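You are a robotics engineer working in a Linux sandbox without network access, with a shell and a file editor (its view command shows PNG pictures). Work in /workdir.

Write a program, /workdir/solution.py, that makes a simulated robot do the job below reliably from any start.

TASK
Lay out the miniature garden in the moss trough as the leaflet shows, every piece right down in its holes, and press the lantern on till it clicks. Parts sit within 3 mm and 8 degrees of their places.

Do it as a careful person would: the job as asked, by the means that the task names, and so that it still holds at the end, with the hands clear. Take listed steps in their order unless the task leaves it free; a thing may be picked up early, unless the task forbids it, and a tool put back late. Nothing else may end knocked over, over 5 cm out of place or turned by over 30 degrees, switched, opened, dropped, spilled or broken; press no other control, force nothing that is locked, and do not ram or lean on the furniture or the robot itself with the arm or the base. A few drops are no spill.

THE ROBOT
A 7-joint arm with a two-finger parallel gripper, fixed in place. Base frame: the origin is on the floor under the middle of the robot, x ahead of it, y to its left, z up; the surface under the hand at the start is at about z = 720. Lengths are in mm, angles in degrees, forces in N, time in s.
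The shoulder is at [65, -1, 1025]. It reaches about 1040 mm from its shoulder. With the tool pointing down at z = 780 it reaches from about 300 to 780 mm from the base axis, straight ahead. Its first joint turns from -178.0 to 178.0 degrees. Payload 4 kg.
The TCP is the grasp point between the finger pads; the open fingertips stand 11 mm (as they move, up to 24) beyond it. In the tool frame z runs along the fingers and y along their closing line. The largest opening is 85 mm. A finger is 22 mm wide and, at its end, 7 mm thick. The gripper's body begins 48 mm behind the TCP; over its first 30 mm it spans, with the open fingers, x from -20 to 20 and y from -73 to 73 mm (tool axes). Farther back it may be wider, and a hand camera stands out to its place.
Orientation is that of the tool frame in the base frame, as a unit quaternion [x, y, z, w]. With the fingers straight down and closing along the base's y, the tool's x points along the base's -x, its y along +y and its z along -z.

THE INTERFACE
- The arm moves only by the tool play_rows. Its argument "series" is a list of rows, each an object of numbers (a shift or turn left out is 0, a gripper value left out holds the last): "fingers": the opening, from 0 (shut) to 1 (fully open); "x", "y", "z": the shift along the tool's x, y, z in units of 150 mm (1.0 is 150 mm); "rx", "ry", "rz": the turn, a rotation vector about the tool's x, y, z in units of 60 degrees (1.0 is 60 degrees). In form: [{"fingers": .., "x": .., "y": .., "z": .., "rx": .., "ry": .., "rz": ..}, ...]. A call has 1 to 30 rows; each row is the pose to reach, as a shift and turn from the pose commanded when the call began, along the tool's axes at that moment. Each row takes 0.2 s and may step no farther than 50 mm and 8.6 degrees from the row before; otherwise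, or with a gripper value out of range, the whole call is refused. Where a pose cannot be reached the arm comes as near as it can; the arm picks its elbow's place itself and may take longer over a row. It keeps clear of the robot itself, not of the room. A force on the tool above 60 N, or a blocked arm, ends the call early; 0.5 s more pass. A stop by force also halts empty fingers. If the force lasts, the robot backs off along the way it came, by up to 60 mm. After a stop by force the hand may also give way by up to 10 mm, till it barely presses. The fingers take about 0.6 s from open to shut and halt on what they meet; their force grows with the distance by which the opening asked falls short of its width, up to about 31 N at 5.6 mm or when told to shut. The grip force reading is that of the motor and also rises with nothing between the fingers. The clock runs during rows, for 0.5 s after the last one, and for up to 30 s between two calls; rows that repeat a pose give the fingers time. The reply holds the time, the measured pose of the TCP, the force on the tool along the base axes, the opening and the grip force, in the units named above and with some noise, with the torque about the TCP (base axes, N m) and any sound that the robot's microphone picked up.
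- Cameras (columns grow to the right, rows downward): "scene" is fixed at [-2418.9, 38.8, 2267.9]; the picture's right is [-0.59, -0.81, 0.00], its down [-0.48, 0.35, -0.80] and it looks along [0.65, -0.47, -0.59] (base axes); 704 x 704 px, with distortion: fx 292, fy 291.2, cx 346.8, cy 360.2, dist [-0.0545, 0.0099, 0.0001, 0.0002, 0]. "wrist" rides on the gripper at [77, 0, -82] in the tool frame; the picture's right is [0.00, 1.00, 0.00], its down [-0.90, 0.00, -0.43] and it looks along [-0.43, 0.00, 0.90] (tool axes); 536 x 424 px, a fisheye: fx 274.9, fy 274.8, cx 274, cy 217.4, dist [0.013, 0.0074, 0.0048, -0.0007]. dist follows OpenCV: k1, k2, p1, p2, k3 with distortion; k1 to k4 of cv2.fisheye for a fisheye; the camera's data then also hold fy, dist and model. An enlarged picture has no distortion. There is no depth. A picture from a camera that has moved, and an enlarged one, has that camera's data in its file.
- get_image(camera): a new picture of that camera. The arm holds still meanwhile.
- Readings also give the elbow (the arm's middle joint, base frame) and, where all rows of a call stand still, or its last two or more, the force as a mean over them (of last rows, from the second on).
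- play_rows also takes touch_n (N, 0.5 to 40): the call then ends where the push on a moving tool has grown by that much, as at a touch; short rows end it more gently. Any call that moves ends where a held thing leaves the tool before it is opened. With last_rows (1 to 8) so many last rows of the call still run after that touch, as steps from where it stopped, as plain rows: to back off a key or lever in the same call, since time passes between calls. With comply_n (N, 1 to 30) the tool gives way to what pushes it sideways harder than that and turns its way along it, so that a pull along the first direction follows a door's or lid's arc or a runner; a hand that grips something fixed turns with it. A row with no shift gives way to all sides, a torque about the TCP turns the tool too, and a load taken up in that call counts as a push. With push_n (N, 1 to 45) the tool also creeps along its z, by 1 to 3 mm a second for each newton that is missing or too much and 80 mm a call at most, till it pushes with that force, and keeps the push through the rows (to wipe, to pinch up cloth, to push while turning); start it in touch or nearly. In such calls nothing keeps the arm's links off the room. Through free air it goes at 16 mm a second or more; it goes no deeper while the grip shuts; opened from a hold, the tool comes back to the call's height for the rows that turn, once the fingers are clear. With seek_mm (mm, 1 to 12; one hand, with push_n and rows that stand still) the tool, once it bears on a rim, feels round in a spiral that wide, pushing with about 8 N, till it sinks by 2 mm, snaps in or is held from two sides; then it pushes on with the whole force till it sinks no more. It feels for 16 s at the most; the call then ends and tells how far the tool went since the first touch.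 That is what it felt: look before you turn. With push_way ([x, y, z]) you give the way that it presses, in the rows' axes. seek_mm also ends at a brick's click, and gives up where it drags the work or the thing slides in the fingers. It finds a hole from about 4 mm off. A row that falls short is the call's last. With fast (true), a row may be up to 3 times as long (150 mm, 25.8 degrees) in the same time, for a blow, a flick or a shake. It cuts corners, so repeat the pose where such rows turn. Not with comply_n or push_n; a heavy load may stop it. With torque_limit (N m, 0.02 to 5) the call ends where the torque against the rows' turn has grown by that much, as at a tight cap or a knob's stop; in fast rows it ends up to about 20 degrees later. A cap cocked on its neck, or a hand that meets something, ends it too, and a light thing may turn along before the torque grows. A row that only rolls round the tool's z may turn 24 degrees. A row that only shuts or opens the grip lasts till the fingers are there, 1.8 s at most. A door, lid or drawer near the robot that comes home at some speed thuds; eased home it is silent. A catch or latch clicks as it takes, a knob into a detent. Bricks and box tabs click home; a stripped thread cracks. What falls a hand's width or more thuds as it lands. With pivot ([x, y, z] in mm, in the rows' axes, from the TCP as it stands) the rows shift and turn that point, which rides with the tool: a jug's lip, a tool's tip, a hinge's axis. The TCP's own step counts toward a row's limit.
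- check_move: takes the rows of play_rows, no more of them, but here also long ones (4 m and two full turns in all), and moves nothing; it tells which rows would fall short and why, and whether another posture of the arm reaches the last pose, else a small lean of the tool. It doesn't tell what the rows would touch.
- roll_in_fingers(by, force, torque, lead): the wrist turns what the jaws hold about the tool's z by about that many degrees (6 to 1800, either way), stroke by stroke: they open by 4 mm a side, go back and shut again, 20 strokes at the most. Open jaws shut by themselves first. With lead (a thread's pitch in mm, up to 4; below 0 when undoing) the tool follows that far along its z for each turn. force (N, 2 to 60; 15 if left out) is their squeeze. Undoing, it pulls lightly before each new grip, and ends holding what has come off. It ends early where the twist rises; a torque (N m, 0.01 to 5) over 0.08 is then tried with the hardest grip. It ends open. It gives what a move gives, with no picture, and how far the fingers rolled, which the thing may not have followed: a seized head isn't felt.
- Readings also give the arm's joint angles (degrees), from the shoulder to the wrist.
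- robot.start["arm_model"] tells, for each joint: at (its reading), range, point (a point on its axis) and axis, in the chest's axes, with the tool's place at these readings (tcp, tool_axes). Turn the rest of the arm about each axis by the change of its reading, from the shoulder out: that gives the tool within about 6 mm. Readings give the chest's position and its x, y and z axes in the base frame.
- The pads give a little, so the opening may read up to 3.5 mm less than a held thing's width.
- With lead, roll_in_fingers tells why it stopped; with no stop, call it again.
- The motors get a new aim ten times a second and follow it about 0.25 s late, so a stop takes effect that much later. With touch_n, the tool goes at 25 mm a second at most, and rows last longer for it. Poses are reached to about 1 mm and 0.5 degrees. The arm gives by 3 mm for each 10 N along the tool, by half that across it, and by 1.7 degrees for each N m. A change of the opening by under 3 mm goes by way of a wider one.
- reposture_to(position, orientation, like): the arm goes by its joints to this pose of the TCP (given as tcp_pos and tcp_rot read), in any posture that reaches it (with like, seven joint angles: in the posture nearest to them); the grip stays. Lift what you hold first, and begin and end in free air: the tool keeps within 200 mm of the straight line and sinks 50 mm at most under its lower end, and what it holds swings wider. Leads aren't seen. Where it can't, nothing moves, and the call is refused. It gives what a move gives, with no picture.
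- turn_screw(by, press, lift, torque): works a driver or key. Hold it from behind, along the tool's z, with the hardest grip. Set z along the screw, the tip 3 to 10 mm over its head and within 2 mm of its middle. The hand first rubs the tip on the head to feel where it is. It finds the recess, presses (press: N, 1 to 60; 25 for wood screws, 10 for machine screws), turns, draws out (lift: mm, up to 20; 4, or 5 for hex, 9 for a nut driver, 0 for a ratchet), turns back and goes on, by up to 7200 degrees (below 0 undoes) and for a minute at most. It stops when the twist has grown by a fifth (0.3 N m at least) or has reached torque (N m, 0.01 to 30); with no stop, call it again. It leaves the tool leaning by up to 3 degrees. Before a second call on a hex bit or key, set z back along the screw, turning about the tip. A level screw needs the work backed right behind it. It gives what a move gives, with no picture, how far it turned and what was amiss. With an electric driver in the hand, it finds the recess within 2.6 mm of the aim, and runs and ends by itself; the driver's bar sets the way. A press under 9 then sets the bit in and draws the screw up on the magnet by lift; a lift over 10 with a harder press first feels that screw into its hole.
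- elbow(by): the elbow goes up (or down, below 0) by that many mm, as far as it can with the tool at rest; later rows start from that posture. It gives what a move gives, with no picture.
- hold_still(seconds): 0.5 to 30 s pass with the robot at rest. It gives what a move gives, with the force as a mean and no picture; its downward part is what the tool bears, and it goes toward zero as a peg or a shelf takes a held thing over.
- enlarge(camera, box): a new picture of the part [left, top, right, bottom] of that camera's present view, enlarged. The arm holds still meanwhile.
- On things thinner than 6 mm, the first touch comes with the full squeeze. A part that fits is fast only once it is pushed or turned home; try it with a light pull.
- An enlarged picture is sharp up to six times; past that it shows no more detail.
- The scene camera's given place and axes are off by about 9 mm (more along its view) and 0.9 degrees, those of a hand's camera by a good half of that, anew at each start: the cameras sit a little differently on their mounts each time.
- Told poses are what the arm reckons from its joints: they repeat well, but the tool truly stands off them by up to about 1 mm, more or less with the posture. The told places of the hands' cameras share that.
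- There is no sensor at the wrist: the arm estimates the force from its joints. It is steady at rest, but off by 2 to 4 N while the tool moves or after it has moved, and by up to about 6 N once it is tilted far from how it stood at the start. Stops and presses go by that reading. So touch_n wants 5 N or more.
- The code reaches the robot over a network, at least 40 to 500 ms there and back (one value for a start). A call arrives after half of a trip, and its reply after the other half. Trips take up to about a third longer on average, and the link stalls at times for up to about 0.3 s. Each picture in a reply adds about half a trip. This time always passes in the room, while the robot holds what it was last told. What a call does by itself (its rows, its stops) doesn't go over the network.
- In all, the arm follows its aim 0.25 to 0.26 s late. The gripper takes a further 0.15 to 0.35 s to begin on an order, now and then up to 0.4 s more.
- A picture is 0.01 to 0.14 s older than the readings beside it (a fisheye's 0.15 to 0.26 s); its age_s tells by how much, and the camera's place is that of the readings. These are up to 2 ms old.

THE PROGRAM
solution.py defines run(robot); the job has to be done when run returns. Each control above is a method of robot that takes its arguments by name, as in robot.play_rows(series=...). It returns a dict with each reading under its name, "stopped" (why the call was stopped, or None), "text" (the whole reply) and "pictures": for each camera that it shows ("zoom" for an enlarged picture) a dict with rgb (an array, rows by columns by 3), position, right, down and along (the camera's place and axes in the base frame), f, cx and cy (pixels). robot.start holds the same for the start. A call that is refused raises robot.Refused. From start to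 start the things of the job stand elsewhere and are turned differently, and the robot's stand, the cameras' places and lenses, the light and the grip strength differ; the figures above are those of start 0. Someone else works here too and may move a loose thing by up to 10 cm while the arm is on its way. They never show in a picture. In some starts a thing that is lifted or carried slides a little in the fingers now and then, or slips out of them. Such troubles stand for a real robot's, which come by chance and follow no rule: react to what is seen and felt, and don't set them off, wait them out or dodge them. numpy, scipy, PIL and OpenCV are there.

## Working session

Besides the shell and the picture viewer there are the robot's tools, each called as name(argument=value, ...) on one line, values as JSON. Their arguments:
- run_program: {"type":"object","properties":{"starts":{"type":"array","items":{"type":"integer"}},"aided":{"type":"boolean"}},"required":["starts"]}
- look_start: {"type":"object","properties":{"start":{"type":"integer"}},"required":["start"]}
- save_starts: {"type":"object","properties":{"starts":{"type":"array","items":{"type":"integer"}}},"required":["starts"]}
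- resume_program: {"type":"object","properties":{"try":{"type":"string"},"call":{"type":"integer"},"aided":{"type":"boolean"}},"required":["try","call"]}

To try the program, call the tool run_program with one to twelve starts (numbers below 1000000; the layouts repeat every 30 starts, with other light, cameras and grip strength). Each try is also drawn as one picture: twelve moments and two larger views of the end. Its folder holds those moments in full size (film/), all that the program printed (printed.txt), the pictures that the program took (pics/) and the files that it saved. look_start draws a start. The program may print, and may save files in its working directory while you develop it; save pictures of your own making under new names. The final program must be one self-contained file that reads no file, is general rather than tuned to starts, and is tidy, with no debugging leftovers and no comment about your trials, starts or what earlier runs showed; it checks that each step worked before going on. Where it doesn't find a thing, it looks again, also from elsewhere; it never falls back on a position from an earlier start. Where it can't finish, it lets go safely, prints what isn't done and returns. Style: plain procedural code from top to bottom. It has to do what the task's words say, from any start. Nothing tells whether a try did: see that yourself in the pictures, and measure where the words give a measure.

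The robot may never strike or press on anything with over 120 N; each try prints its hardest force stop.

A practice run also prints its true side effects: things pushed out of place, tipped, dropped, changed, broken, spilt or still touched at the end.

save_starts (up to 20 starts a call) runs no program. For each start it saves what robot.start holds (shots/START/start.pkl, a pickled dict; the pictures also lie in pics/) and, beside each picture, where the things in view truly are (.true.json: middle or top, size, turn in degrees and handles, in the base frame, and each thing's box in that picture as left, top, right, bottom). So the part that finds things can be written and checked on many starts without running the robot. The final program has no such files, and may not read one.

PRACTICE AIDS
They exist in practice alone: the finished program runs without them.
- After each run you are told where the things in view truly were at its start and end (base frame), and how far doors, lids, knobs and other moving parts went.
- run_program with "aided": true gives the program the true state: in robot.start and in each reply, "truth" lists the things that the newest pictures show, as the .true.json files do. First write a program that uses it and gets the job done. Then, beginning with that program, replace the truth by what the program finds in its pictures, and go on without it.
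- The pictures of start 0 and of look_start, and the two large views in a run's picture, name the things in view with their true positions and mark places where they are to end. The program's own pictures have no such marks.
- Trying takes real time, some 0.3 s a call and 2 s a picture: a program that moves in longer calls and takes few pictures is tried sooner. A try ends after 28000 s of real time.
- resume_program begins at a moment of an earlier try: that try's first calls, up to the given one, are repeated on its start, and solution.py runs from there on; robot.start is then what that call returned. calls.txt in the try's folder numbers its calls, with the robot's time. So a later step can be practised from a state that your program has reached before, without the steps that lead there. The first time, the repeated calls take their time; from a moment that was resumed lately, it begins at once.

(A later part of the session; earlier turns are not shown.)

```bash
cd /workdir && wc -l src/*.py dev/*.py && cat src/a_geometry.py src/b_kit.py
```

```text
   209 src/a_geometry.py
   206 src/b_kit.py
   303 src/c_motion.py
   179 src/d_camera.py
   164 src/e_fitting.py
   272 src/f_search.py
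   152 src/g_planning.py
   184 src/h_work.py
    96 dev/base.py
     8 dev/build.py
    16 dev/col.py
    22 dev/col2.py
    31 dev/data.py
    16 dev/det.py
    20 dev/gt.py
    40 dev/hooks.py
    82 dev/meas.py
    25 dev/meas2.py
    13 dev/mont.py
    12 dev/pl.py
    13 dev/run_furn.py
     9 dev/run_survey.py
    46 dev/shapes0.py
  1669 dev/sol.py
    20 dev/t1.py
     7 dev/t10.py
    24 dev/t11.py
    14 dev/t2.py
     5 dev/t3.py
    44 dev/t4.py
    38 dev/t5.py
    49 dev/t6.py
    19 dev/t7.py
    12 dev/t8.py
    16 dev/t9.py
  4035 total
"""Lays out the miniature garden in the order of the leaflet.

Lengths are in mm and angles in degrees. A pose is a 4 x 4 matrix. Unless said otherwise it is
given in the kit's frame: origin on the floor under the middle of the trough, x along the trough
to the right, y to the back, z up.
"""
from contextlib import suppress
from functools import lru_cache, partial

import cv2
import numpy as np
from scipy import ndimage, sparse
from scipy.optimize import least_squares
from scipy.spatial import ConvexHull
from scipy.spatial.transform import Rotation

cv2.setNumThreads(1)

# ---------------------------------------------------------------- geometry

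UP = np.array([0.0, 0.0, 1.0])


def length(v):
    return np.sqrt(np.einsum("...i,...i", v, v))


def unit(v):
    v = np.asarray(v, float)
    return v / (length(v)[..., None] + 1e-12)


def turn(vector):
    return Rotation.from_rotvec(np.array(vector, float), degrees=True).as_matrix()


def turn_about(axis, angle):
    return turn(np.multiply.outer(angle, np.eye(3)[axis]))


def turn_vector(rotation):
    return Rotation.from_matrix(rotation).as_rotvec(degrees=True)


def pose(place=(0, 0, 0), rotation=np.eye(3)):
    shape = np.broadcast_shapes(np.shape(place)[:-1], np.shape(rotation)[:-2])
    result = np.zeros(shape + (4, 4))
    result[..., :3, :3], result[..., :3, 3], result[..., 3, 3] = rotation, place, 1
    return result


def inverse(frame):
    rotation = np.swapaxes(frame[..., :3, :3], -1, -2)
    return pose(-(rotation @ frame[..., :3, 3:])[..., 0], rotation)


def apply(frame, points):
    return np.asarray(points) @ frame[:3, :3].T + frame[:3, 3]


def shifted(frame, by):
    result = frame.copy()
    result[..., :3, 3] += by
    return result


def nudged(frame, step, pivot):
    """The frame turned by step[3:] about the pivot and shifted by step[:3]."""
    rotation = turn(step[3:6])
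    return pose(pivot + step[:3] - rotation @ pivot, rotation) @ frame


def angle_between(a, b):
    return np.degrees(np.arccos(np.clip((unit(a) * unit(b)).sum(-1), -1, 1)))


def frame_along(z, x_hint):
    """A rotation with the given z axis and its x axis as near the hint as can be."""
    z = unit(z)
    y = unit(np.cross(z, x_hint))
    return np.stack([np.cross(y, z), y, np.broadcast_to(z, y.shape)], -1)


def least_turn(a, b):
    """The smallest rotation that takes direction a to direction b."""
    return turn(unit(np.cross(a, b) + [1e-9, 0, 0]) * angle_between(a, b))


def directions(count):
    z = 1 - (2 * np.arange(count) + 1) / count
    around = np.arange(count) * np.pi * (3 - np.sqrt(5))
    return np.c_[np.sqrt(1 - z * z) * np.cos(around), np.sqrt(1 - z * z) * np.sin(around), z]


# ---------------------------------------------------------------- solids
# A solid is a union of convex blocks, each given by its colour and its corners.

def box(colour, xs, ys, zs):
    return colour, np.array([(x, y, z) for x in xs for y in ys for z in zs], float)


def span(middle, width):
    return middle - width / 2, middle + width / 2


def lathe(colour, profile, x=0.0, y=0.0, sides=20):
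    around = (np.arange(sides) + 0.5) * 2 * np.pi / sides
    return colour, np.array([(x + r * np.cos(a), y + r * np.sin(a), z) for r, z in profile for a in around])


def prism_x(colour, xs, outline):
    return colour, np.array([(x, y, z) for x in xs for y, z in outline], float)


def prism_y(colour, ys, outline):
    return colour, np.array([(x, y, z) for y in ys for x, z in outline], float)


def make_solid(blocks, spacing=1.5):
    """Collects the faces of the blocks and points along their edges."""
    planes, balls, edges = [], [], []
    corners = np.concatenate([points for _, points in blocks])
    offset = 0
    for _, points in blocks:
        hull = ConvexHull(points)
        planes.append(np.float32(np.unique(hull.equations.round(5) + 0.0, axis=0)))
        balls.append(np.r_[points.mean(0), length(points - points.mean(0)).max() + 0.5])
        normals = hull.equations[:, :3]
        for k in range(3):
            other = hull.neighbors[:, k]
            bent = ((normals * normals[other]).sum(1) < 0.9999) & (other > np.arange(len(other)))
            ends = np.delete(hull.simplices, k, axis=1) + offset
            edges.append(np.c_[ends, normals, normals[other]][bent])
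        offset += len(points)
    edges = np.concatenate(edges)
    ends = edges[:, :2].astype(int)
    along = corners[ends[:, 1]] - corners[ends[:, 0]]
    counts = np.maximum(1, np.round(length(along) / spacing)).astype(int)
    index = np.repeat(np.arange(len(edges)), counts)
    share = np.concatenate([(np.arange(n) + 0.5) / n for n in counts])
    middle = (corners.min(0) + corners.max(0)) / 2
    return {
        "blocks": blocks, "corners": corners, "middle": middle, "radius": length(corners - middle).max(),
        "planes": planes, "balls": np.array(balls),
        "colours": np.array([COLOUR_INDEX[colour] for colour, _ in blocks]),
        "edge": corners[ends[index, 0]] + along[index] * share[:, None],
        "tangent": unit(along)[index], "faces": edges[index, 2:].reshape(-1, 2, 3),
        "weight": (length(along) / counts / spacing)[index],
        "ends": ends[index], "share": share,  # DEV
    }


def cast(solid, origin, targets):
    """Where rays from the origin first meet the solid: share of the way to the target, colour, normal."""
    rays = np.float32(targets - origin)
    depth, colour, normal = np.full(len(rays), 9.0, np.float32), np.full(len(rays), -1), np.zeros((len(rays), 3))
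    balls = np.float32(solid["balls"] - np.r_[origin, 0])
    touch = (balls[:, :3] ** 2).sum(1) - balls[:, 3] ** 2
    within = balls[:, :3] @ (rays.T / length(rays)) > np.where(touch > 0, np.sqrt(abs(touch)), -np.inf)[:, None]
    for block in np.flatnonzero(within.any(1)):
        planes, near = solid["planes"][block], np.flatnonzero(within[block])
        height = planes[:, :3] @ np.float32(origin) + planes[:, 3]
        front = height > 0
        if front.any():
            rate = (planes[:, :3] / -np.where(front, height, np.minimum(height, -1e-6))[:, None]) @ rays[near].T
            entry = rate[front].min(0)
            hit = np.flatnonzero((entry > rate[~front].max(0)) & (entry * depth[near] > 1))
            depth[near[hit]], colour[near[hit]] = 1 / entry[hit], solid["colours"][block]
            normal[near[hit]] = planes[front][rate[:, hit][front].argmin(0), :3]
    return depth, colour, normal


def distance(solid, points):
    """How far the points are outside the solid, erring low near corners."""
    points = np.float32(points).reshape(-1, 3).T
    return np.min([(p[:, :3] @ points + p[:, 3:]).max(0) for p in solid["planes"]], axis=0)


def add_skin(solid, count):
    """Adds evenly spread points of the outer surface, with their normals and colours."""
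    random = np.random.default_rng(0)
    hulls = [ConvexHull(points) for _, points in solid["blocks"]]
    triangles = np.concatenate([hull.points[hull.simplices] for hull in hulls])
    normals = np.concatenate([hull.equations[:, :3] for hull in hulls])
    colours = np.repeat(solid["colours"], [len(hull.simplices) for hull in hulls])
    area = np.cumsum(length(np.cross(triangles[:, 1] - triangles[:, 0], triangles[:, 2] - triangles[:, 0])))
    chosen = random.permutation(np.searchsorted(area, (np.arange(count) + 0.5) / count * area[-1]))
    points = np.einsum("nk,nkj->nj", random.dirichlet([1, 1, 1], count), triangles[chosen])
    outer = distance(solid, points + 0.1 * normals[chosen]) > 0.05
    solid.update(skin=points[outer], skin_normal=normals[chosen][outer], skin_colour=colours[chosen][outer])
    return solid


def visible_edges(solid, eye):
    """The edge points that show from the eye, with the colour on their left and right (-1: none)."""
    sight = unit(solid["edge"] - eye)
    facing = np.einsum("nfj,nj->nf", solid["faces"], sight) < 0
    sharp = (solid["faces"][:, 0] * solid["faces"][:, 1]).sum(1) < 0.72
    index = np.flatnonzero((facing[:, 0] != facing[:, 1]) | (sharp & facing.any(1)))
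    points = solid["edge"][index]
    aside = 0.45 * unit(np.cross(sight[index], solid["tangent"][index]))
    depth, colour, normal = cast(solid, eye, np.concatenate([points, points - aside, points + aside]))
    depth, colour, normal = depth.reshape(3, -1), colour.reshape(3, -1), normal.reshape(3, -1, 3)
    depth = (depth - 1) * length(points - eye)
    marked = (colour[1] != colour[2]) | ((normal[1] * normal[2]).sum(1) < 0.6) | (abs(depth[1] - depth[2]) > 8)
    keep = (depth[0] > -0.3) & marked
    return index[keep], colour[1:, keep].T


# ---------------------------------------------------------------- the kit

# Look of each material: log brightness, redness and blueness, then the spread of the three.
COLOURS = {
    "white": (5.05, 0.12, -0.21, 0.25, 0.06, 0.06), "stone": (4.65, 0.12, -0.22, 0.30, 0.06, 0.06),
    "red": (4.58, 1.37, -0.23, 0.25, 0.24, 0.10), "glass": (4.50, -0.02, -0.03, 0.35, 0.15, 0.14),
    "thatch": (4.70, 0.39, -0.97, 0.22, 0.05, 0.07), "brown": (4.35, 0.50, -0.45, 0.27, 0.10, 0.13),
    "brick": (4.49, 0.62, -0.40, 0.22, 0.16, 0.06), "clay": (4.65, 0.86, -0.68, 0.22, 0.05, 0.06),
    "water": (4.25, -0.33, 0.13, 0.18, 0.11, 0.07), "brass": (4.57, 0.43, -1.04, 0.40, 0.13, 0.22),
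    "tan": (4.89, 0.30, -0.55, 0.22, 0.04, 0.04), "green": (3.73, -0.63, -0.81, 0.24, 0.14, 0.12),
    "black": (3.90, 0.10, -0.14, 0.28, 0.10, 0.11), "amber": (4.68, 0.47, -1.34, 0.18, 0.06, 0.13),
    "blue": (4.58, -0.46, 0.36, 0.28, 0.11, 0.08), "tile": (4.55, 0.94, -0.35, 0.24, 0.14, 0.11),
    "cream": (5.05, 0.17, -0.54, 0.18, 0.05, 0.06), "bench": (4.52, 0.33, -0.41, 0.19, 0.03, 0.04),
    "board": (4.83, 0.29, -0.54, 0.22, 0.035, 0.04), "cork": (4.94, 0.39, -0.55, 0.20, 0.04, 0.045),
    "moss": (4.21, -0.30, -1.30, 0.24, 0.09, 0.25), "hole": (3.90, 0.05, -0.14, 0.45, 0.10, 0.20),
    "steel": (4.00, 0.12, -0.16, 0.45, 0.11, 0.14), "rail": (4.60, 1.00, -0.36, 0.25, 0.28, 0.10),
    "any": (4.40, 0.25, -0.45, 0.60, 0.50, 0.45),
}
COLOUR_INDEX = {name: i for i, name in enumerate(COLOURS)}
COLOUR_TABLE = np.float32(list(COLOURS.values()))

BENCH, BOARD, RACK, MOSS = 720.0, 730.0, 744.0, 762.0
PEG = 12.0
SIDES = (-1, 1)


def peg(x=0.0):
    return lathe("brass", [(2, 0), (3, 1), (3, PEG)], x, sides=14)


def cottage_blocks():
    blocks = [box("stone", (-25, 25), (-20, 20), (0, 19)), box("white", (-25, 25), (-20, 20), (19, 33)),
              box("red", (-17, -5), (-20.6, -20), (17, 43)), box("glass", span(11, 13), (-20.4, -20), span(36, 13))]
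    for s in SIDES:
        blocks += [box("white", (s * 15.4, s * 25), (-20, 20), (33, 54)),
                   box("white", (-15.4, 15.4), (s * 10.4, s * 20), (33, 54)),
                   box("glass", (s * 25, s * 25.4), span(0, 13), span(36, 13))]
    return blocks


def roof_blocks():
    gable = [(-26, 16), (26, 16), (0, 38)]
    return [box("brown", (-15, 15), (-10, 10), (0, 8)), box("thatch", (-28, 28), (-26, 26), (8, 16)),
            prism_x("thatch", (-28, 7.5), gable), prism_x("thatch", (18.5, 28), gable),
            *[prism_x("thatch", (7.5, 18.5), [(s * 26, 16), (s * 5.5, 16), (s * 5.5, 33.35)]) for s in SIDES]]


def canopy_blocks():
    axle = lathe("brown", [(2.4, -19), (2.4, 19)], 44, sides=10)[1][:, ::-1]
    return [peg(-23.5), peg(23.5), ("brown", axle),
            prism_x("tile", (-28, 28), [(-17, 52.2), (17, 52.2), (-17, 60), (17, 60), (0, 71)]),
            *[box("brown", span(s * 23.5, 8.8), span(0, 8.8), (PEG, 52.2)) for s in SIDES]]


def bridge_blocks():
    arch = [(x, 25 - 9 * (x / 28) ** 2) for x in np.linspace(-28, 28, 9)]
    rail = [(x, 34 - 9.6 * (x / 26.7) ** 2) for x in np.linspace(-26.7, 26.7, 7)]
    blocks = [peg(-21), peg(21), prism_y("tan", (-12, 12), [(-28, PEG), (28, PEG)] + arch)]
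    for s in SIDES:
        ys = span(s * 10.5, 1.8)
        blocks += [prism_y("rail", ys, [(x, z + d * 1.3) for x, z in rail[i:i + 2] for d in SIDES]) for i in range(6)]
        blocks += [box("rail", span(x, 1.9), ys, (15, 34 - 9.6 * (x / 26.7) ** 2)) for x in np.linspace(-25.8, 25.8, 5)]
    return blocks


def seat_blocks():
    return [peg(-14), peg(14), box("blue", (-20, 20), (-8, 8), (21, 24)), box("blue", (-20, 20), (5, 7.8), (24, 38)),
            *[box("blue", span(s * 14, 9), span(0, 13.8), (PEG, 21)) for s in SIDES]]


def fence_blocks():
    picket = [(-2.5, 15), (2.5, 15), (-2.5, 37.2), (2.5, 37.2), (0, 40.8)]
    return [peg(-20), peg(20), box("white", (-27, 27), (-4.5, 4.5), (PEG, 15)),
            box("white", (-26, 26), (-2, 2), (28, 31)),
            *[prism_y("white", (-1.45, 1.45), [(x + i * 7.83, z) for x, z in picket]) for i in range(-3, 4)]]


BLOCKS = {
    "cottage": cottage_blocks(), "roof": roof_blocks(), "canopy": canopy_blocks(), "bridge": bridge_blocks(),
    "seat": seat_blocks(), "fence": fence_blocks(),
    "chimney": [box("brick", (-5, 5), (-5, 5), (0, 36)), lathe("clay", [(3.3, 36), (3.1, 42)], sides=12)],
    "well": [lathe("stone", [(16, 0), (16, 31), (15, 32)], sides=28),
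             lathe("water", [(11.4, 31), (11.4, 32.1)], sides=28)],
    "fir": [peg(), lathe("brown", [(5, PEG), (5, 26)]), lathe("green", [(18, 26), (9.8, 42)]),
            lathe("green", [(15, 42), (8.6, 57)]), lathe("green", [(11, 57), (0.9, 86)])],
    "post": [peg(), lathe("black", [(8, PEG), (8, 17), (6, 21)]), lathe("black", [(6, 21), (6, 52)]),
             lathe("brass", [(3, 52), (3, 57.6), (2, 59.5)], sides=14)],
    "lantern": [lathe("black", [(7.5, 0), (7.5, 8)]), lathe("amber", [(7.5, 8), (8.4, 20)]),
                lathe("black", [(9.5, 20), (9.5, 21.5), (2, 28)])],
    "toadstool": [peg(), lathe("white", [(6.5, PEG), (5, 30)]),
                  lathe("red", [(12, 30), (12.2, 35), (10.7, 39), (8, 42), (1, 44)])],
}
PEG_XS = {"canopy": (-23.5, 23.5), "bridge": (-21, 21), "seat": (-14, 14), "fence": (-20, 20),
          "fir": (0,), "post": (0,), "toadstool": (0,)}
KEY_COLOURS = {"cottage": ["white"], "roof": ["thatch"], "fir": ["green"], "seat": ["blue"], "canopy": ["tile"],
               "fence": ["white"], "well": ["stone", "water"], "toadstool": ["red"], "chimney": ["brick", "clay"],
               "lantern": ["black", "amber"], "post": ["black"], "bridge": ["rail", "brass"]}
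ROUND = ("well", "fir", "post", "lantern", "toadstool")
# Turns about its upright axis that leave a piece as it is.
SYMMETRY = {"cottage": [0], "roof": [0], "seat": [0], "canopy": [0, 180], "bridge": [0, 180], "fence": [0, 180],
            "chimney": [0, 90, 180, 270], **{kind: list(range(0, 360, 15)) for kind in ROUND}}

# The leaflet, step by step: the piece, the piece that it sits on, and the place of its foot on that or in the trough.
LEAFLET = [
    ("cottage", None, (-90, 46, MOSS - 16)),
    ("roof", "cottage", (0, 0, 46)),
    ("chimney", "roof", (13, 0, 16)),
    ("well", None, (88, 50, MOSS - 16)),
    ("canopy", None, (88, 50, MOSS - PEG)),
    ("bridge", None, (24, -8, MOSS - PEG)),
    ("fir", None, (-18, 56, MOSS - PEG)),
    ("post", None, (-40, -16, MOSS - PEG)),
    ("lantern", "post", (0, 0, 52)),
    ("toadstool", None, (112, -8, MOSS - PEG)),
    ("toadstool", None, (74, -28, MOSS - PEG)),
    ("seat", None, (-98, -20, MOSS - PEG)),
    ("fence", None, (-96, -66, MOSS - PEG)),
    ("fence", None, (-34, -66, MOSS - PEG)),
    ("fence", None, (94, -66, MOSS - PEG)),
]
# The holes of the two racks beside the trough, where a piece can stand for a new grip.
RACK_SLOTS = {"fir": [(-320, 85)], "seat": [(-320, 15)], "post": [(-345, -70)], "canopy": [(320, 90)],
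              "bridge": [(320, 25)], "toadstool": [(215, 25), (215, -35)],
              "fence": [(320, -35), (320, -90), (222, -90)]}
RACK_POCKETS = {"cottage": (-215, 85, BOARD), "roof": (-215, 0, RACK - 8), "chimney": (-215, -85, BOARD),
                "well": (215, 90, BOARD)}
RINGS = np.array([(x + dx, y, MOSS) for kind, _, (x, y, _) in LEAFLET for dx in PEG_XS.get(kind, ())])
RACK_HOLES = np.array([(x + dx, y, RACK) for kind in RACK_SLOTS for x, y in RACK_SLOTS[kind] for dx in PEG_XS[kind]])

GROUND = [box("bench", (-465, 465), (-260, 490), (600, BENCH)), box("board", (-410, 410), (-145, 145), (700, BOARD)),
          *[box("cork", (s * 175, s * 375), (-122.5, 122.5), (700, RACK)) for s in SIDES],
          box("clay", (-139, 139), (-94, 94), (700, MOSS))]
# Room to keep out of: the counter and the next table, what stands on them, the cloth, the wall and its shelf.
FURNITURE = [box("any", (-1500, -475), (-110, 600), (600, 880)), box("any", (-1500, -535), (-150, 600), (600, 960)),
             box("any", (475, 1500), (-900, 600), (600, 752)), box("any", (630, 1500), (-900, 600), (600, 1050)),
             box("any", (-400, -140), (320, 600), (600, 790)),
             box("any", (-1500, 1500), (480, 600), (600, 2000)), box("any", (-1500, 1500), (220, 600), (1220, 2000))]
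TENT = [prism_x("white", (-210, 210), [(-96.5, 0), (96.5, 0), (0, 265)])]


def marked_ground():
    """The ground with its moss, rings and holes painted on."""
    def disc(colour, x, y, z, radius, lift):
        return lathe(colour, [(radius, z - 1), (radius, z + lift)], x, y, sides=24 if radius > 10 else 16)

    blocks = GROUND + [box("moss", (-133, 133), (-88, 88), (750, MOSS + 0.02)),
                       box("hole", span(-90, 51), span(46, 41), (750, MOSS + 0.06)),
                       disc("hole", 88, 50, MOSS, 16.6, 0.06), box("any", (7, 42), (-88, 88), (750, MOSS + 0.03))]
    for kind, (width, depth) in (("cottage", (51, 41)), ("roof", (31, 21)), ("chimney", (11, 11))):
        x, y, _ = RACK_POCKETS[kind]
        blocks.append(box("board", span(x, width), span(y, depth), (RACK - 1, RACK + 0.06)))
    blocks.append(disc("board", *RACK_POCKETS["well"][:2], RACK, 16.6, 0.06))
    for ring in RINGS:
        blocks += [disc("cream", *ring, 6.1, 0.04), disc("hole", *ring, 3.7, 0.06)]
    return blocks + [disc("hole", *hole, 3.7, 0.06) for hole in RACK_HOLES]


@lru_cache(None)
def solid_of(kind):
    return add_skin(make_solid(BLOCKS[kind]), 1500)


# ---------------------------------------------------------------- the hand

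OPEN = 85.0


def finger_tip(gap):
    """How far the fingertips stand beyond the TCP."""
    return np.sqrt(57.5 ** 2 - (gap / 2 - 5.6) ** 2) - 33


def link(half_width, a, b, radius):
    along = unit(np.subtract(b, a)) * radius
    across = along[::-1] * [1, -1]
    corners = [end + s * across * k + out * along * m
               for end, out in ((a, -1), (b, 1)) for s in SIDES for k, m in ((1, 0.4), (0.4, 1))]
    return prism_x("steel", (-half_width, half_width), corners)


def finger_blocks(gap):
    """The finger on the +y side, in the tool's frame."""
    y, tip = gap / 2, finger_tip(gap)
    joint, heel = np.array([y + 7.6, tip - 44.5]), np.array([y + 25.6, tip - 51])
    swing = np.arctan2(37, 44) - np.arctan2(joint[0] - 13.2, joint[1] + 77.5) - 0.12
    crank = np.array([30.6 + 31.7 * np.cos(swing), -83.5 + 31.7 * np.sin(swing)])
    return [box("steel", (-11, 11), (y, y + 7.3), (tip - 37.5, tip)),
            prism_x("steel", (-7.5, 7.5), [(y + 7, tip - 6), (y + 12.5, tip - 6), (y + 14, tip - 12),
                                           (y + 14, tip - 44), (y + 7, tip - 44)]),
            link(13.5, joint, heel, 6.5), link(19.5, np.array([13.2, -77.5]), joint, 6.3), link(13.5, crank, heel, 6.5)]


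def palm_blocks():
    camera = apply(pose((77, 0, -82), turn_about(1, -25.5)), box("steel", (-14, 14), (-14, 14), (-28, 0))[1])
    return [box("steel", (-19, 19), (-44, 44), (-100, -72)), box("steel", (-15, 15), (-26, 26), (-75, -48)),
            lathe("steel", [(41, -150), (41, -92)], sides=8), box("steel", (-57, -30), (-20, 20), (-125, -77)),
            ("steel", np.r_[camera, box("steel", (30, 31), (-8, 8), (-125, -108))[1]]),
            box("steel", (0, 85), (-48, 48), (-185, -130)), lathe("steel", [(52, -370), (52, -145)], sides=8)]


@lru_cache(64)
def hand_solid(gap):
    finger = finger_blocks(gap)
    return make_solid(finger + [(colour, points * [1, -1, 1]) for colour, points in finger] + palm_blocks(), 8)
```

```bash
cd /workdir && cat src/c_motion.py src/d_camera.py
```

```text
# ---------------------------------------------------------------- room for the hand
# "job" is a dict with the robot, its last reply, the calibration and all that is known of the pieces.

class Setback(Exception):
    """A step did not work out; the piece is tried again from a new look."""


def set_room(job, tent):
    """Takes in where the leaflet stands; with none given, all the room where it might stand is kept clear."""
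    if tent is None:
        card = prism_x("white", (-220, 470), [(150, BENCH), (450, BENCH), (245, 990), (450, 990)])
    else:
        card = ("white", apply(tent, TENT[0][1]))
    job["scenery"] = make_solid(marked_ground() + ([] if tent is None else [("any", card[1])]), 500)
    job["room"] = make_solid(GROUND + FURNITURE + [card], 500)
    ledges = make_solid(GROUND[1:] + [card], 8)["edge"]
    job["ledges"] = ledges[ledges[:, 2] > BENCH + 5]


@lru_cache(None)
def outline_points(kind):
    """A few hundred points that stand in for a piece in checks for room."""
    solid = solid_of(kind)
    points = np.r_[solid["corners"], solid["edge"], solid["skin"]]
    points = points[np.argsort(-length(points - solid["middle"]))]
    return points[np.unique(np.floor(points / 5), axis=0, return_index=True)[1]]


def middle_of(piece):
    return apply(piece["pose"], solid_of(piece["kind"])["middle"])


def others(job, *left_out):
    return [p for p in job["pieces"] if p["pose"] is not None and not any(p is q for q in left_out)]


def spread(frames, points):
    """The points as each of the frames places them."""
    frames = np.float32(frames)
    return np.float32(points) @ frames[:, :3, :3].transpose(0, 2, 1) + frames[:, None, :3, 3]


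def least_distance(solid, points, wanted, enough):
    """For each row of points, the least distance of the wanted ones from the solid."""
    gaps = np.full(wanted.shape, enough, np.float32)
    if wanted.any():
        gaps[wanted] = distance(solid, points[wanted])
    return gaps.min(1, initial=enough)


def hand_to_points(tools, gap, points, enough=25):
    local = spread(inverse(tools), points)
    x, y, z = abs(local[..., 0]), abs(local[..., 1]), local[..., 2]
    near = (z < 25 + enough) & (y < 75 + enough) & (x < np.where(z > enough - 70, 20, 105) + enough)
    return least_distance(hand_solid(round(gap)), local, near, enough)


def hand_to_room(job, tools, gap, enough=25):
    hand = hand_solid(round(gap))
    points = spread(tools, hand["corners"])
    near = (points[..., 2] < MOSS + enough) | (abs(points[..., 0]) > 465 - enough) | (points[..., 1] > 150 - enough)
    return least_distance(job["room"], points, near, enough)


def points_near(job, pieces, tools, reach):
    points = np.concatenate([job["ledges"]] + [apply(p["pose"], outline_points(p["kind"])) for p in pieces])
    places = tools[:, :3, 3]
    return points[((points > places.min(0) - reach) & (points < places.max(0) + reach)).all(1)]


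def piece_clearance(job, piece, poses, room=True, enough=25):
    """How far the piece stays from the other pieces, and from the room, in each of the poses."""
    points = spread(poses, outline_points(piece["kind"]))
    gaps = least_distance(job["room"], points, np.full(points.shape[:2], room), enough)
    for other in others(job, piece):
        solid = solid_of(other["kind"])
        near = length(points - middle_of(other)) < solid["radius"] + enough
        gaps = np.minimum(gaps, least_distance(solid, apply(inverse(other["pose"]), points), near, enough))
    return gaps


def clearance(job, tools, gap):
    """How far the hand, with what it holds, stays from everything in each of the tool poses."""
    held = job["held"]
    gaps = np.minimum(hand_to_room(job, tools, gap),
                      hand_to_points(tools, gap, points_near(job, others(job, held), tools, 260)))
    if held is not None:
        gaps = np.minimum(gaps, piece_clearance(job, held, tools @ job["hold"]))
    return gaps


# ---------------------------------------------------------------- the arm

JOINT_LIMITS = np.array([175, 126, 175, 145, 175, 117, 175])
TOOL_DOWN = np.diag([1.0, -1.0, -1.0])


def arm_sizes(start):
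    model = start["arm_model"]
    first, shoulder, _, elbow, _, wrist, _ = np.array(model["point"])
    return (np.r_[first[:2], shoulder[2]] + start["chest position"],
            length(elbow - shoulder), length(wrist - elbow), length(model["tcp"] - wrist))


def joint_angles(job, tools, swivel=0.0):
    """Joint angles for the tool poses, with the elbow up and swung aside by the swivel; elbow 0 if out of reach."""
    shoulder, upper, fore, hand = job["arm"]
    tools = job["kit"] @ tools
    wrist = tools[:, :3, 3] - hand * tools[:, :3, 2] - shoulder
    out, far = unit(wrist), np.clip(length(wrist), 150, upper + fore - 1e-3)[:, None]
    rise = unit(UP - out * out[:, 2:])
    rise = rise * np.cos(np.radians(swivel)) + np.cross(out, rise) * np.sin(np.radians(swivel))
    ahead = (upper ** 2 - fore ** 2 + far ** 2) / (2 * far)
    elbow = out * ahead + rise * np.sqrt(upper ** 2 - ahead ** 2)
    angles, frame = [], np.eye(3)[None]
    for sign, limb in ((1, elbow), (-1, out * far - elbow), (-1, tools[:, :3, 2])):
        local = (limb[:, None] @ frame)[:, 0]
        around, bend = np.degrees(np.arctan2(local[:, 1], local[:, 0])), angle_between(local, UP)
        frame = frame @ turn_about(2, around) @ turn_about(1, bend)
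        angles += [sign * around, bend]
    local = (-tools[:, None, :3, 0] @ frame)[:, 0]
    return np.stack(angles + [-np.degrees(np.arctan2(local[:, 1], local[:, 0]))], 1)


def wrapped(angle):
    return (angle + 180) % 360 - 180


def arm_strain(job, tools):
    """0 where the arm is at ease, growing toward its limits, infinite beyond them."""
    q = joint_angles(job, tools)
    spare = np.min([q[:, 3] - 10, JOINT_LIMITS[3] - 4 - q[:, 3], JOINT_LIMITS[5] - 2 - q[:, 5]], axis=0)
    radius = length((job["kit"] @ tools)[:, :2, 3])
    strain = (np.clip(1 - spare / 14, 0, 1) + np.clip(1 - q[:, 5] / 25, 0, 1) + np.clip(abs(q[:, 6]) / 20 - 7.5, 0, 1)
              + np.clip(abs(q[:, 4]) / 50 - 2, 0, 2))
    return np.where((spare > 0) & (radius > 290), strain, np.inf)


def tool_pose(job):
    reply = job["reply"]
    return inverse(job["kit"]) @ pose(reply["tcp_pos"], Rotation.from_quat(reply["tcp_rot"]).as_matrix())


def finger_gap(job):
    return job["reply"]["finger_gap"]


def as_rows(job, tools, gap=None):
    steps = inverse(tool_pose(job)) @ np.asarray(tools)
    values = np.c_[steps[:, :3, 3] / 150, turn_vector(steps[:, :3, :3]) / 60]
    fingers = {} if gap is None else {"fingers": float(np.clip(gap / OPEN, 0, 1))}
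    return [dict(zip(("x", "y", "z", "rx", "ry", "rz"), row.tolist()), **fingers) for row in values]


def line(start, end, step=40.0):
    """Tool poses along the straight way, a row apart."""
    shift, swing = end[:3, 3] - start[:3, 3], turn_vector(end[:3, :3] @ start[:3, :3].T)
    count = int(max(length(shift) / step, length(swing) / 7.5)) + 1
    share = np.arange(1, count + 1)[:, None] / count
    return pose(start[:3, 3] + share * shift, turn(share * swing) @ start[:3, :3])


def play(job, rows, **options):
    job["reply"] = job["robot"].play_rows(series=rows, **options)
    job["heard"] += job["reply"]["text"].lower().count("click")
    return job["reply"]


def follow(job, tools, gap=None):
    """Runs through the poses and comes to rest in the last one."""
    tools = np.concatenate([tools, tools[-1:], tools[-1:]])
    for part in np.array_split(tools, -(-len(tools) // 30)):
        reply = play(job, as_rows(job, part, gap))
        if reply["stopped"] or length(tool_pose(job)[:3, 3] - part[-1, :3, 3]) > 6:
            raise Setback(f"the arm stopped short ({reply['stopped']})")


def move_straight(job, tool, step=40.0, gap=None):
    follow(job, line(tool_pose(job), tool, step), gap)


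def set_fingers(job, gap):
    play(job, [{"fingers": float(np.clip(gap / OPEN, 0, 1))}])


def lean_and_twist(tool):
    lean = least_turn(-UP, tool[:3, 2])
    across = lean.T @ tool[:3, 0]
    return turn_vector(lean), np.degrees(np.arctan2(across[1], across[0]))


def crossing(start, end, long_way):
    """Tool poses from start to end, twisting about the upright the short or the long way round."""
    (lean, twist), (end_lean, end_twist) = lean_and_twist(start), lean_and_twist(end)
    swing = wrapped(end_twist - twist)
    swing -= 360 * np.sign(swing) * long_way
    shift = end[:3, 3] - start[:3, 3]
    share = np.linspace(0, 1, 41)[:, None]
    for _ in range(2):
        rotations = turn(lean + share * (end_lean - lean)) @ turn_about(2, twist + share[:, 0] * swing) @ TOOL_DOWN
        tools = pose(start[:3, 3] + share * shift, rotations)
        rate = length(turn_vector(rotations[1:] @ rotations[:-1].transpose(0, 2, 1))).max() * (len(share) - 1)
        share = np.linspace(0, 1, int(max(length(shift) / 38, rate / 7.5)) + 2)[:, None]
    return tools


def clear_route(job, end, long_way, gap):
    """The crossing, raised as far as it takes to pass over everything; None if that is not enough."""
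    start = tool_pose(job)
    tools = crossing(start, end, long_way)
    halfway = shifted(tools[1:], (tools[0, :3, 3] - tools[1, :3, 3]) / 2)
    for floor in np.arange(min(start[2, 3], end[2, 3]), 1120, 12):
        raised = np.concatenate([tools, halfway])
        raised[:, 2, 3] = np.maximum(raised[:, 2, 3], floor)
        gaps = np.min([clearance(job, raised, g) for g in {round(gap), round(finger_gap(job))}], axis=0)
        if gaps.min() >= 12:
            raised = raised[:len(tools)]
            return np.concatenate([line(start, raised[0]), raised[1:], line(raised[-1], end, 25)])
    return None


def arm_can_follow(job, tools):
    """Asks the robot whether it gets through the poses from its present posture."""
    picks = np.unique(np.linspace(0, len(tools) - 1, min(len(tools), 30)).round().astype(int))
    try:
        reply = job["robot"].check_move(series=as_rows(job, tools[picks]))
    except job["robot"].Refused:
        log("check refused")  # DEV
        return False
    if "short" in reply["text"]: log("CHECK", reply["text"][:300])  # DEV
    return "short" not in reply["text"]


def change_posture(job, tool):
    """Goes by the joints, high above the bench, to the easiest posture for the tool pose."""
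    base = job["kit"] @ tool
    try:
        job["reply"] = job["robot"].reposture_to(
            position=base[:3, 3].tolist(), orientation=Rotation.from_matrix(base[:3, :3]).as_quat().tolist(),
            like=np.clip(joint_angles(job, tool[None])[0], -JOINT_LIMITS, JOINT_LIMITS).tolist())
    except job["robot"].Refused:
        return False
    return not job["reply"]["stopped"]


def rest_pose(job, toward):
    """The tool pointing down, high up and halfway out from the robot toward the point."""
    foot = apply(inverse(job["kit"]), job["arm"][0] * [1, 1, 0])
    out = unit((toward - foot) * [1, 1, 0])
    place = foot + 430 * out + 1000 * UP
    place[0] = np.clip(place[0], -250, 330)
    return pose(place, frame_along(-UP, out))


def find_route(job, tool, gap, onward):
    """A clear route that leaves the wrist unwound and able to go on to the onward pose."""
    now = job["reply"]["joint angles"]
    winding = []
    for long_way in (False, True):
        q = joint_angles(job, crossing(tool_pose(job), tool, long_way))
        roll = np.unwrap(np.r_[now[4] + now[6], q[:, 4] + q[:, 6]], period=360)
        winding.append(abs(roll[-1] - q[-1, 4]) + 20 * long_way)
    for long_way in np.argsort(winding):
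        route = clear_route(job, tool, long_way, gap)
        if route is not None and arm_can_follow(job, np.concatenate([route, line(tool, onward, 15)])):
            return route
    return None


def raise_elbow(job):
    """Keeps the elbow up, away from the furniture, as the plans assume."""
    shoulder, upper, _, _ = job["arm"]
    sag = shoulder[2] + upper * np.cos(np.radians(joint_angles(job, tool_pose(job)[None])[0, 1])) - job["reply"]["elbow"][2]
    if sag > 25:
        log("elbow", sag, job["reply"]["joint angles"])  # DEV
        with suppress(job["robot"].Refused):
            job["reply"] = job["robot"].elbow(by=float(sag))
        log("  now", job["reply"]["joint angles"])  # DEV


def travel(job, tool, gap=None, onward=None):
    """Takes the tool to the pose over everything in its way."""
    widest = finger_gap(job) if gap is None else gap
    onward = tool if onward is None else onward
    raise_elbow(job)
    route = find_route(job, tool, widest, onward)
    if route is None:
        log("no direct route", job["reply"]["joint angles"], joint_angles(job, tool[None]).round())  # DEV
        rest = rest_pose(job, tool[:3, 3])
        route = find_route(job, rest, finger_gap(job), rest)
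        if route is None:
            here = tool_pose(job)
            for goal in (shifted(here, 100 * UP), pose(rest[:3, 3], here[:3, :3])):
                play(job, as_rows(job, line(tool_pose(job), goal)))
        else:
            follow(job, route)
        change_posture(job, rest)
        route = find_route(job, tool, widest, onward)
    if route is None:
        raise Setback("the arm finds no way there")
    follow(job, route, gap)


# ---------------------------------------------------------------- pictures and calibration
# A view is a picture without distortion, with the camera's pose and the hand as it stood.

def camera_pose(picture):
    axes = np.array([picture["right"], picture["down"], picture["along"]]).T
    return pose(picture["position"], Rotation.from_matrix(axes).as_matrix())


def fisheye_pixels(lens, rays):
    off_axis = length(rays[..., :2])[..., None] + 1e-9
    angle = np.arctan2(off_axis, rays[..., 2:])
    bent = angle * np.polyval(np.r_[lens["dist"][::-1], 1], angle ** 2)
    return rays[..., :2] / off_axis * bent * [lens["f"], lens["fy"]] + [lens["cx"], lens["cy"]]


def project(view, points):
    local = apply(inverse(view["camera"]), points)
    return view["f"] * local[..., :2] / np.maximum(local[..., 2:], 1) + view["centre"]


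def sample(image, pixels, method=cv2.INTER_LINEAR):
    return cv2.remap(image, np.float32(pixels), None, method)


def take_view(job, target, radius):
    """An enlarged picture of the ball round the target."""
    robot, lens, tool = job["robot"], job["lens"], tool_pose(job)
    ball = apply(inverse(tool @ job["mount"]), target + radius * directions(200))
    flat = np.clip(ball[:, :2] / np.maximum(ball[:, 2:], 1), -1.5, 1.5)
    (left, top), (right, bottom) = flat.min(0), flat.max(0)
    a, b, c, d = fisheye_pixels(lens, np.array([(left, top, 1), (right, top, 1), (left, bottom, 1), (right, bottom, 1)]))
    height, width = lens["rgb"].shape[:2]
    low = np.clip([max(a[0], c[0]), max(a[1], b[1])], 0, [width - 30, height - 30])
    high = np.clip([min(b[0], d[0]), min(c[1], d[1])], low + 29, [width - 1, height - 1])
    reply = robot.enlarge(camera="wrist", box=np.r_[low, high].round().astype(int).tolist())
    picture = reply["pictures"]["zoom"]
    tool[:3, :3] = (inverse(job["kit"]) @ camera_pose(picture))[:3, :3] @ job["told_mount"][:3, :3].T
    view = {"rgb": picture["rgb"], "f": picture["f"], "centre": np.array([picture["cx"], picture["cy"]]),
            "camera": tool @ job["mount"], "tool": tool, "gap": finger_gap(job)}
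    dev_view(job, view, reply)  # DEV
    return view


def go_to_viewpoint(job, target, toward, reach, roll=None):
    """Puts the camera at about that reach from the target, as nearly in the given direction as the arm allows."""
    ways = directions(300)
    ways = np.r_[[unit(toward)], ways[ways[:, 2] > 0.55]]
    rolls = turn_about(2, np.arange(0, 360, 15.0))[:, :, 0]
    way, down, stretch = [a.ravel() for a in np.meshgrid(range(len(ways)), range(len(rolls)), [1, 1.25, 1.6])]
    aim = frame_along(-ways[way], np.cross(ways[way], rolls[down])) @ turn_about(0, -13)
    tools = pose(target + ways[way] * reach * stretch[:, None], aim) @ inverse(job["mount"])
    cost = angle_between(ways[way], toward) / 6 + 1.5 * arm_strain(job, tools) + 5 * (stretch - 1)
    last_joint = joint_angles(job, tools)[:, 6]
    if roll is None:
        cost += length(turn_vector(tools[:, :3, :3] @ tool_pose(job)[:3, :3].T)) / 90 + (last_joint / 150) ** 2
    else:
        cost += abs(last_joint - roll) / 20
    order = np.argsort(cost)[:np.isfinite(cost).sum()]
    for start in range(0, len(order), 40):
        batch = tools[order[start:start + 40]]
        free = batch[clearance(job, batch, OPEN) >= 24]
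        if len(free):
            travel(job, free[0], OPEN)
            return
    raise Setback("there is no place to look from")


def level_grid(centre, half, step, z):
    xs = np.arange(-half, half + step / 2, step)
    return np.stack(np.broadcast_arrays(centre[0] + xs[None], centre[1] + xs[:, None], z), -1)


def moss_patch(picture):
    """Where a wide picture shows most moss (base frame), or None."""
    grid = level_grid((0, 0), 1000, 4, MOSS)
    rays = apply(inverse(camera_pose(picture)), grid)
    r, g, b = np.moveaxis(np.float32(sample(picture["rgb"], fisheye_pixels(picture, rays))), 2, 0)
    moss = (g > 1.08 * r) & (g > 1.9 * b) & (g > 25) & (rays[..., 2] > 0) & (length(grid[..., :2]) < 950)
    cover = cv2.blur(np.float32(moss), (41, 41))
    if cover.max() < 0.15:
        return None
    best = grid.reshape(-1, 3)[cover.argmax()]
    return grid[moss & (length(grid - best) < 170)].mean(0)


def ring_centres(view, centre):
    """The light rings round dark holes that the view shows at the level of the moss."""
    step = 0.4
    grid = level_grid(centre, 200, step, MOSS)
    flat = np.float32(sample(view["rgb"], project(view, grid), cv2.INTER_CUBIC))
    radius = length(level_grid((0, 0), 8, step, 0))
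    ring, beside = np.exp(-(radius - 4.8) ** 2), (radius < 3) + np.exp(-(radius - 7) ** 2)
    match = cv2.filter2D(np.minimum(flat[..., 0], 1.6 * flat[..., 2]), -1, ring / ring.sum() - beside / beside.sum())
    i, j = np.nonzero((match == ndimage.maximum_filter(match, 25))[1:-1, 1:-1]) + np.ones((2, 1), int)
    best = np.argsort(-match[i, j])[:24]
    i, j = i[best], j[best]
    before, at, after = match[[i, i - 1], [j - 1, j]], match[i, j], match[[i, i + 1], [j + 1, j]]
    points = grid[i, j]
    points[:, :2] += (step * 0.5 * (before - after) / (before + after - 2 * at - 1e-6)).T
    return points[at > 0.55 * np.median(at[:10])]


def match_rings(points):
    """The turn and shift that lay the trough's rings on the points, and which ring meets which point."""
    best = (np.eye(4), [], [])
    for rotation in turn_about(2, np.arange(0, 360, 1.5)) if len(points) else ():
        shifts = points[None] - (RINGS @ rotation.T)[:, None]
        trials = shifts[:, :4].reshape(-1, 1, 1, 3)
        close = length(shifts - trials) < 5
        rings, found = np.nonzero(close[close.sum((1, 2)).argmax()])
        if len(rings) > len(best[1]):
            best = (pose(shifts[rings, found].mean(0), rotation), rings, found)
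    return best


def find_trough(job):
    """Sets the kit's frame roughly; until then it is the base frame."""
    robot = job["robot"]
    picture = job["lens"]
    for heading in (0, 45, -45, 90, -90, None):
        moss = moss_patch(picture)
        if moss is not None and change_posture(job, rest_pose(job, moss)):
            here = tool_pose(job)
            move_straight(job, here @ pose(rotation=turn_about(1, 30)))
            moss = moss_patch(robot.get_image(camera="wrist")["pictures"]["wrist"])
        if moss is not None:
            frame, rings, _ = match_rings(ring_centres(take_view(job, moss, 170), moss))
            if len(rings) >= 10:
                job["kit"] = frame
                return
        if heading is not None:
            change_posture(job, rest_pose(job, turn_about(2, heading) @ [600, 0, 0]))
            picture = robot.get_image(camera="wrist")["pictures"]["wrist"]
    raise Setback("the trough is nowhere to be seen")


def calibrate(job):
    """Finds the kit's frame and how the camera sits on the hand, from the rings seen from several sides."""
    centre = np.array([0, -5, MOSS])
    seen = []
    for toward, reach, roll in (((0, -0.1, 1), 280, -90), ((-0.5, -0.1, 1), 270, -50), ((0, 0.35, 1), 270, 0),
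                                ((0, -0.7, 1), 290, 0), ((0.5, -0.1, 1), 270, 50), ((0, -0.1, 1), 330, 100)):
        go_to_viewpoint(job, centre, toward, reach, roll)
        view = take_view(job, centre, 140)
        points = ring_centres(view, centre)
        _, rings, found = match_rings(points)
        if len(rings) >= 8:
            seen.append((view, RINGS[rings], project(view, points[found])))
    if len(seen) < 4:
        raise Setback("the trough's holes are not clearly seen")

    def corrections(x):
        return pose(x[:3], turn(x[3:6])), pose(x[6:9], turn_about(2, x[9]))

    def misfit(x):
        mount, kit = corrections(x)
        return np.concatenate([(project(dict(view, camera=view["camera"] @ mount), apply(kit, rings)) - pixels).ravel()
                               for view, rings, pixels in seen])

    result = least_squares(misfit, np.zeros(10), loss="soft_l1", f_scale=0.5)
    if np.median(abs(result.fun)) > 1.5:
        raise Setback("the views of the trough do not agree")
    mount, kit = corrections(result.x)
    job["mount"], job["kit"] = job["mount"] @ mount, job["kit"] @ kit
    log("calibrated", len(seen), result.x.round(2), result.fun.std().round(2), job["kit"][:3, 3].round(2), turn_vector(job["kit"][:3, :3]).round(2))  # DEV


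def look_round(job, target, radius, reach, lean):
    """Views of the target from three sides, other ones each time."""
    views = []
    for heading in job["random"].uniform(0, 120) + np.array([0, 120, 240]):
        try:
            go_to_viewpoint(job, target, turn_about(2, heading) @ turn_about(1, lean) @ UP, reach)
        except Setback:
            continue
        views.append(take_view(job, target, radius))
    return views
```

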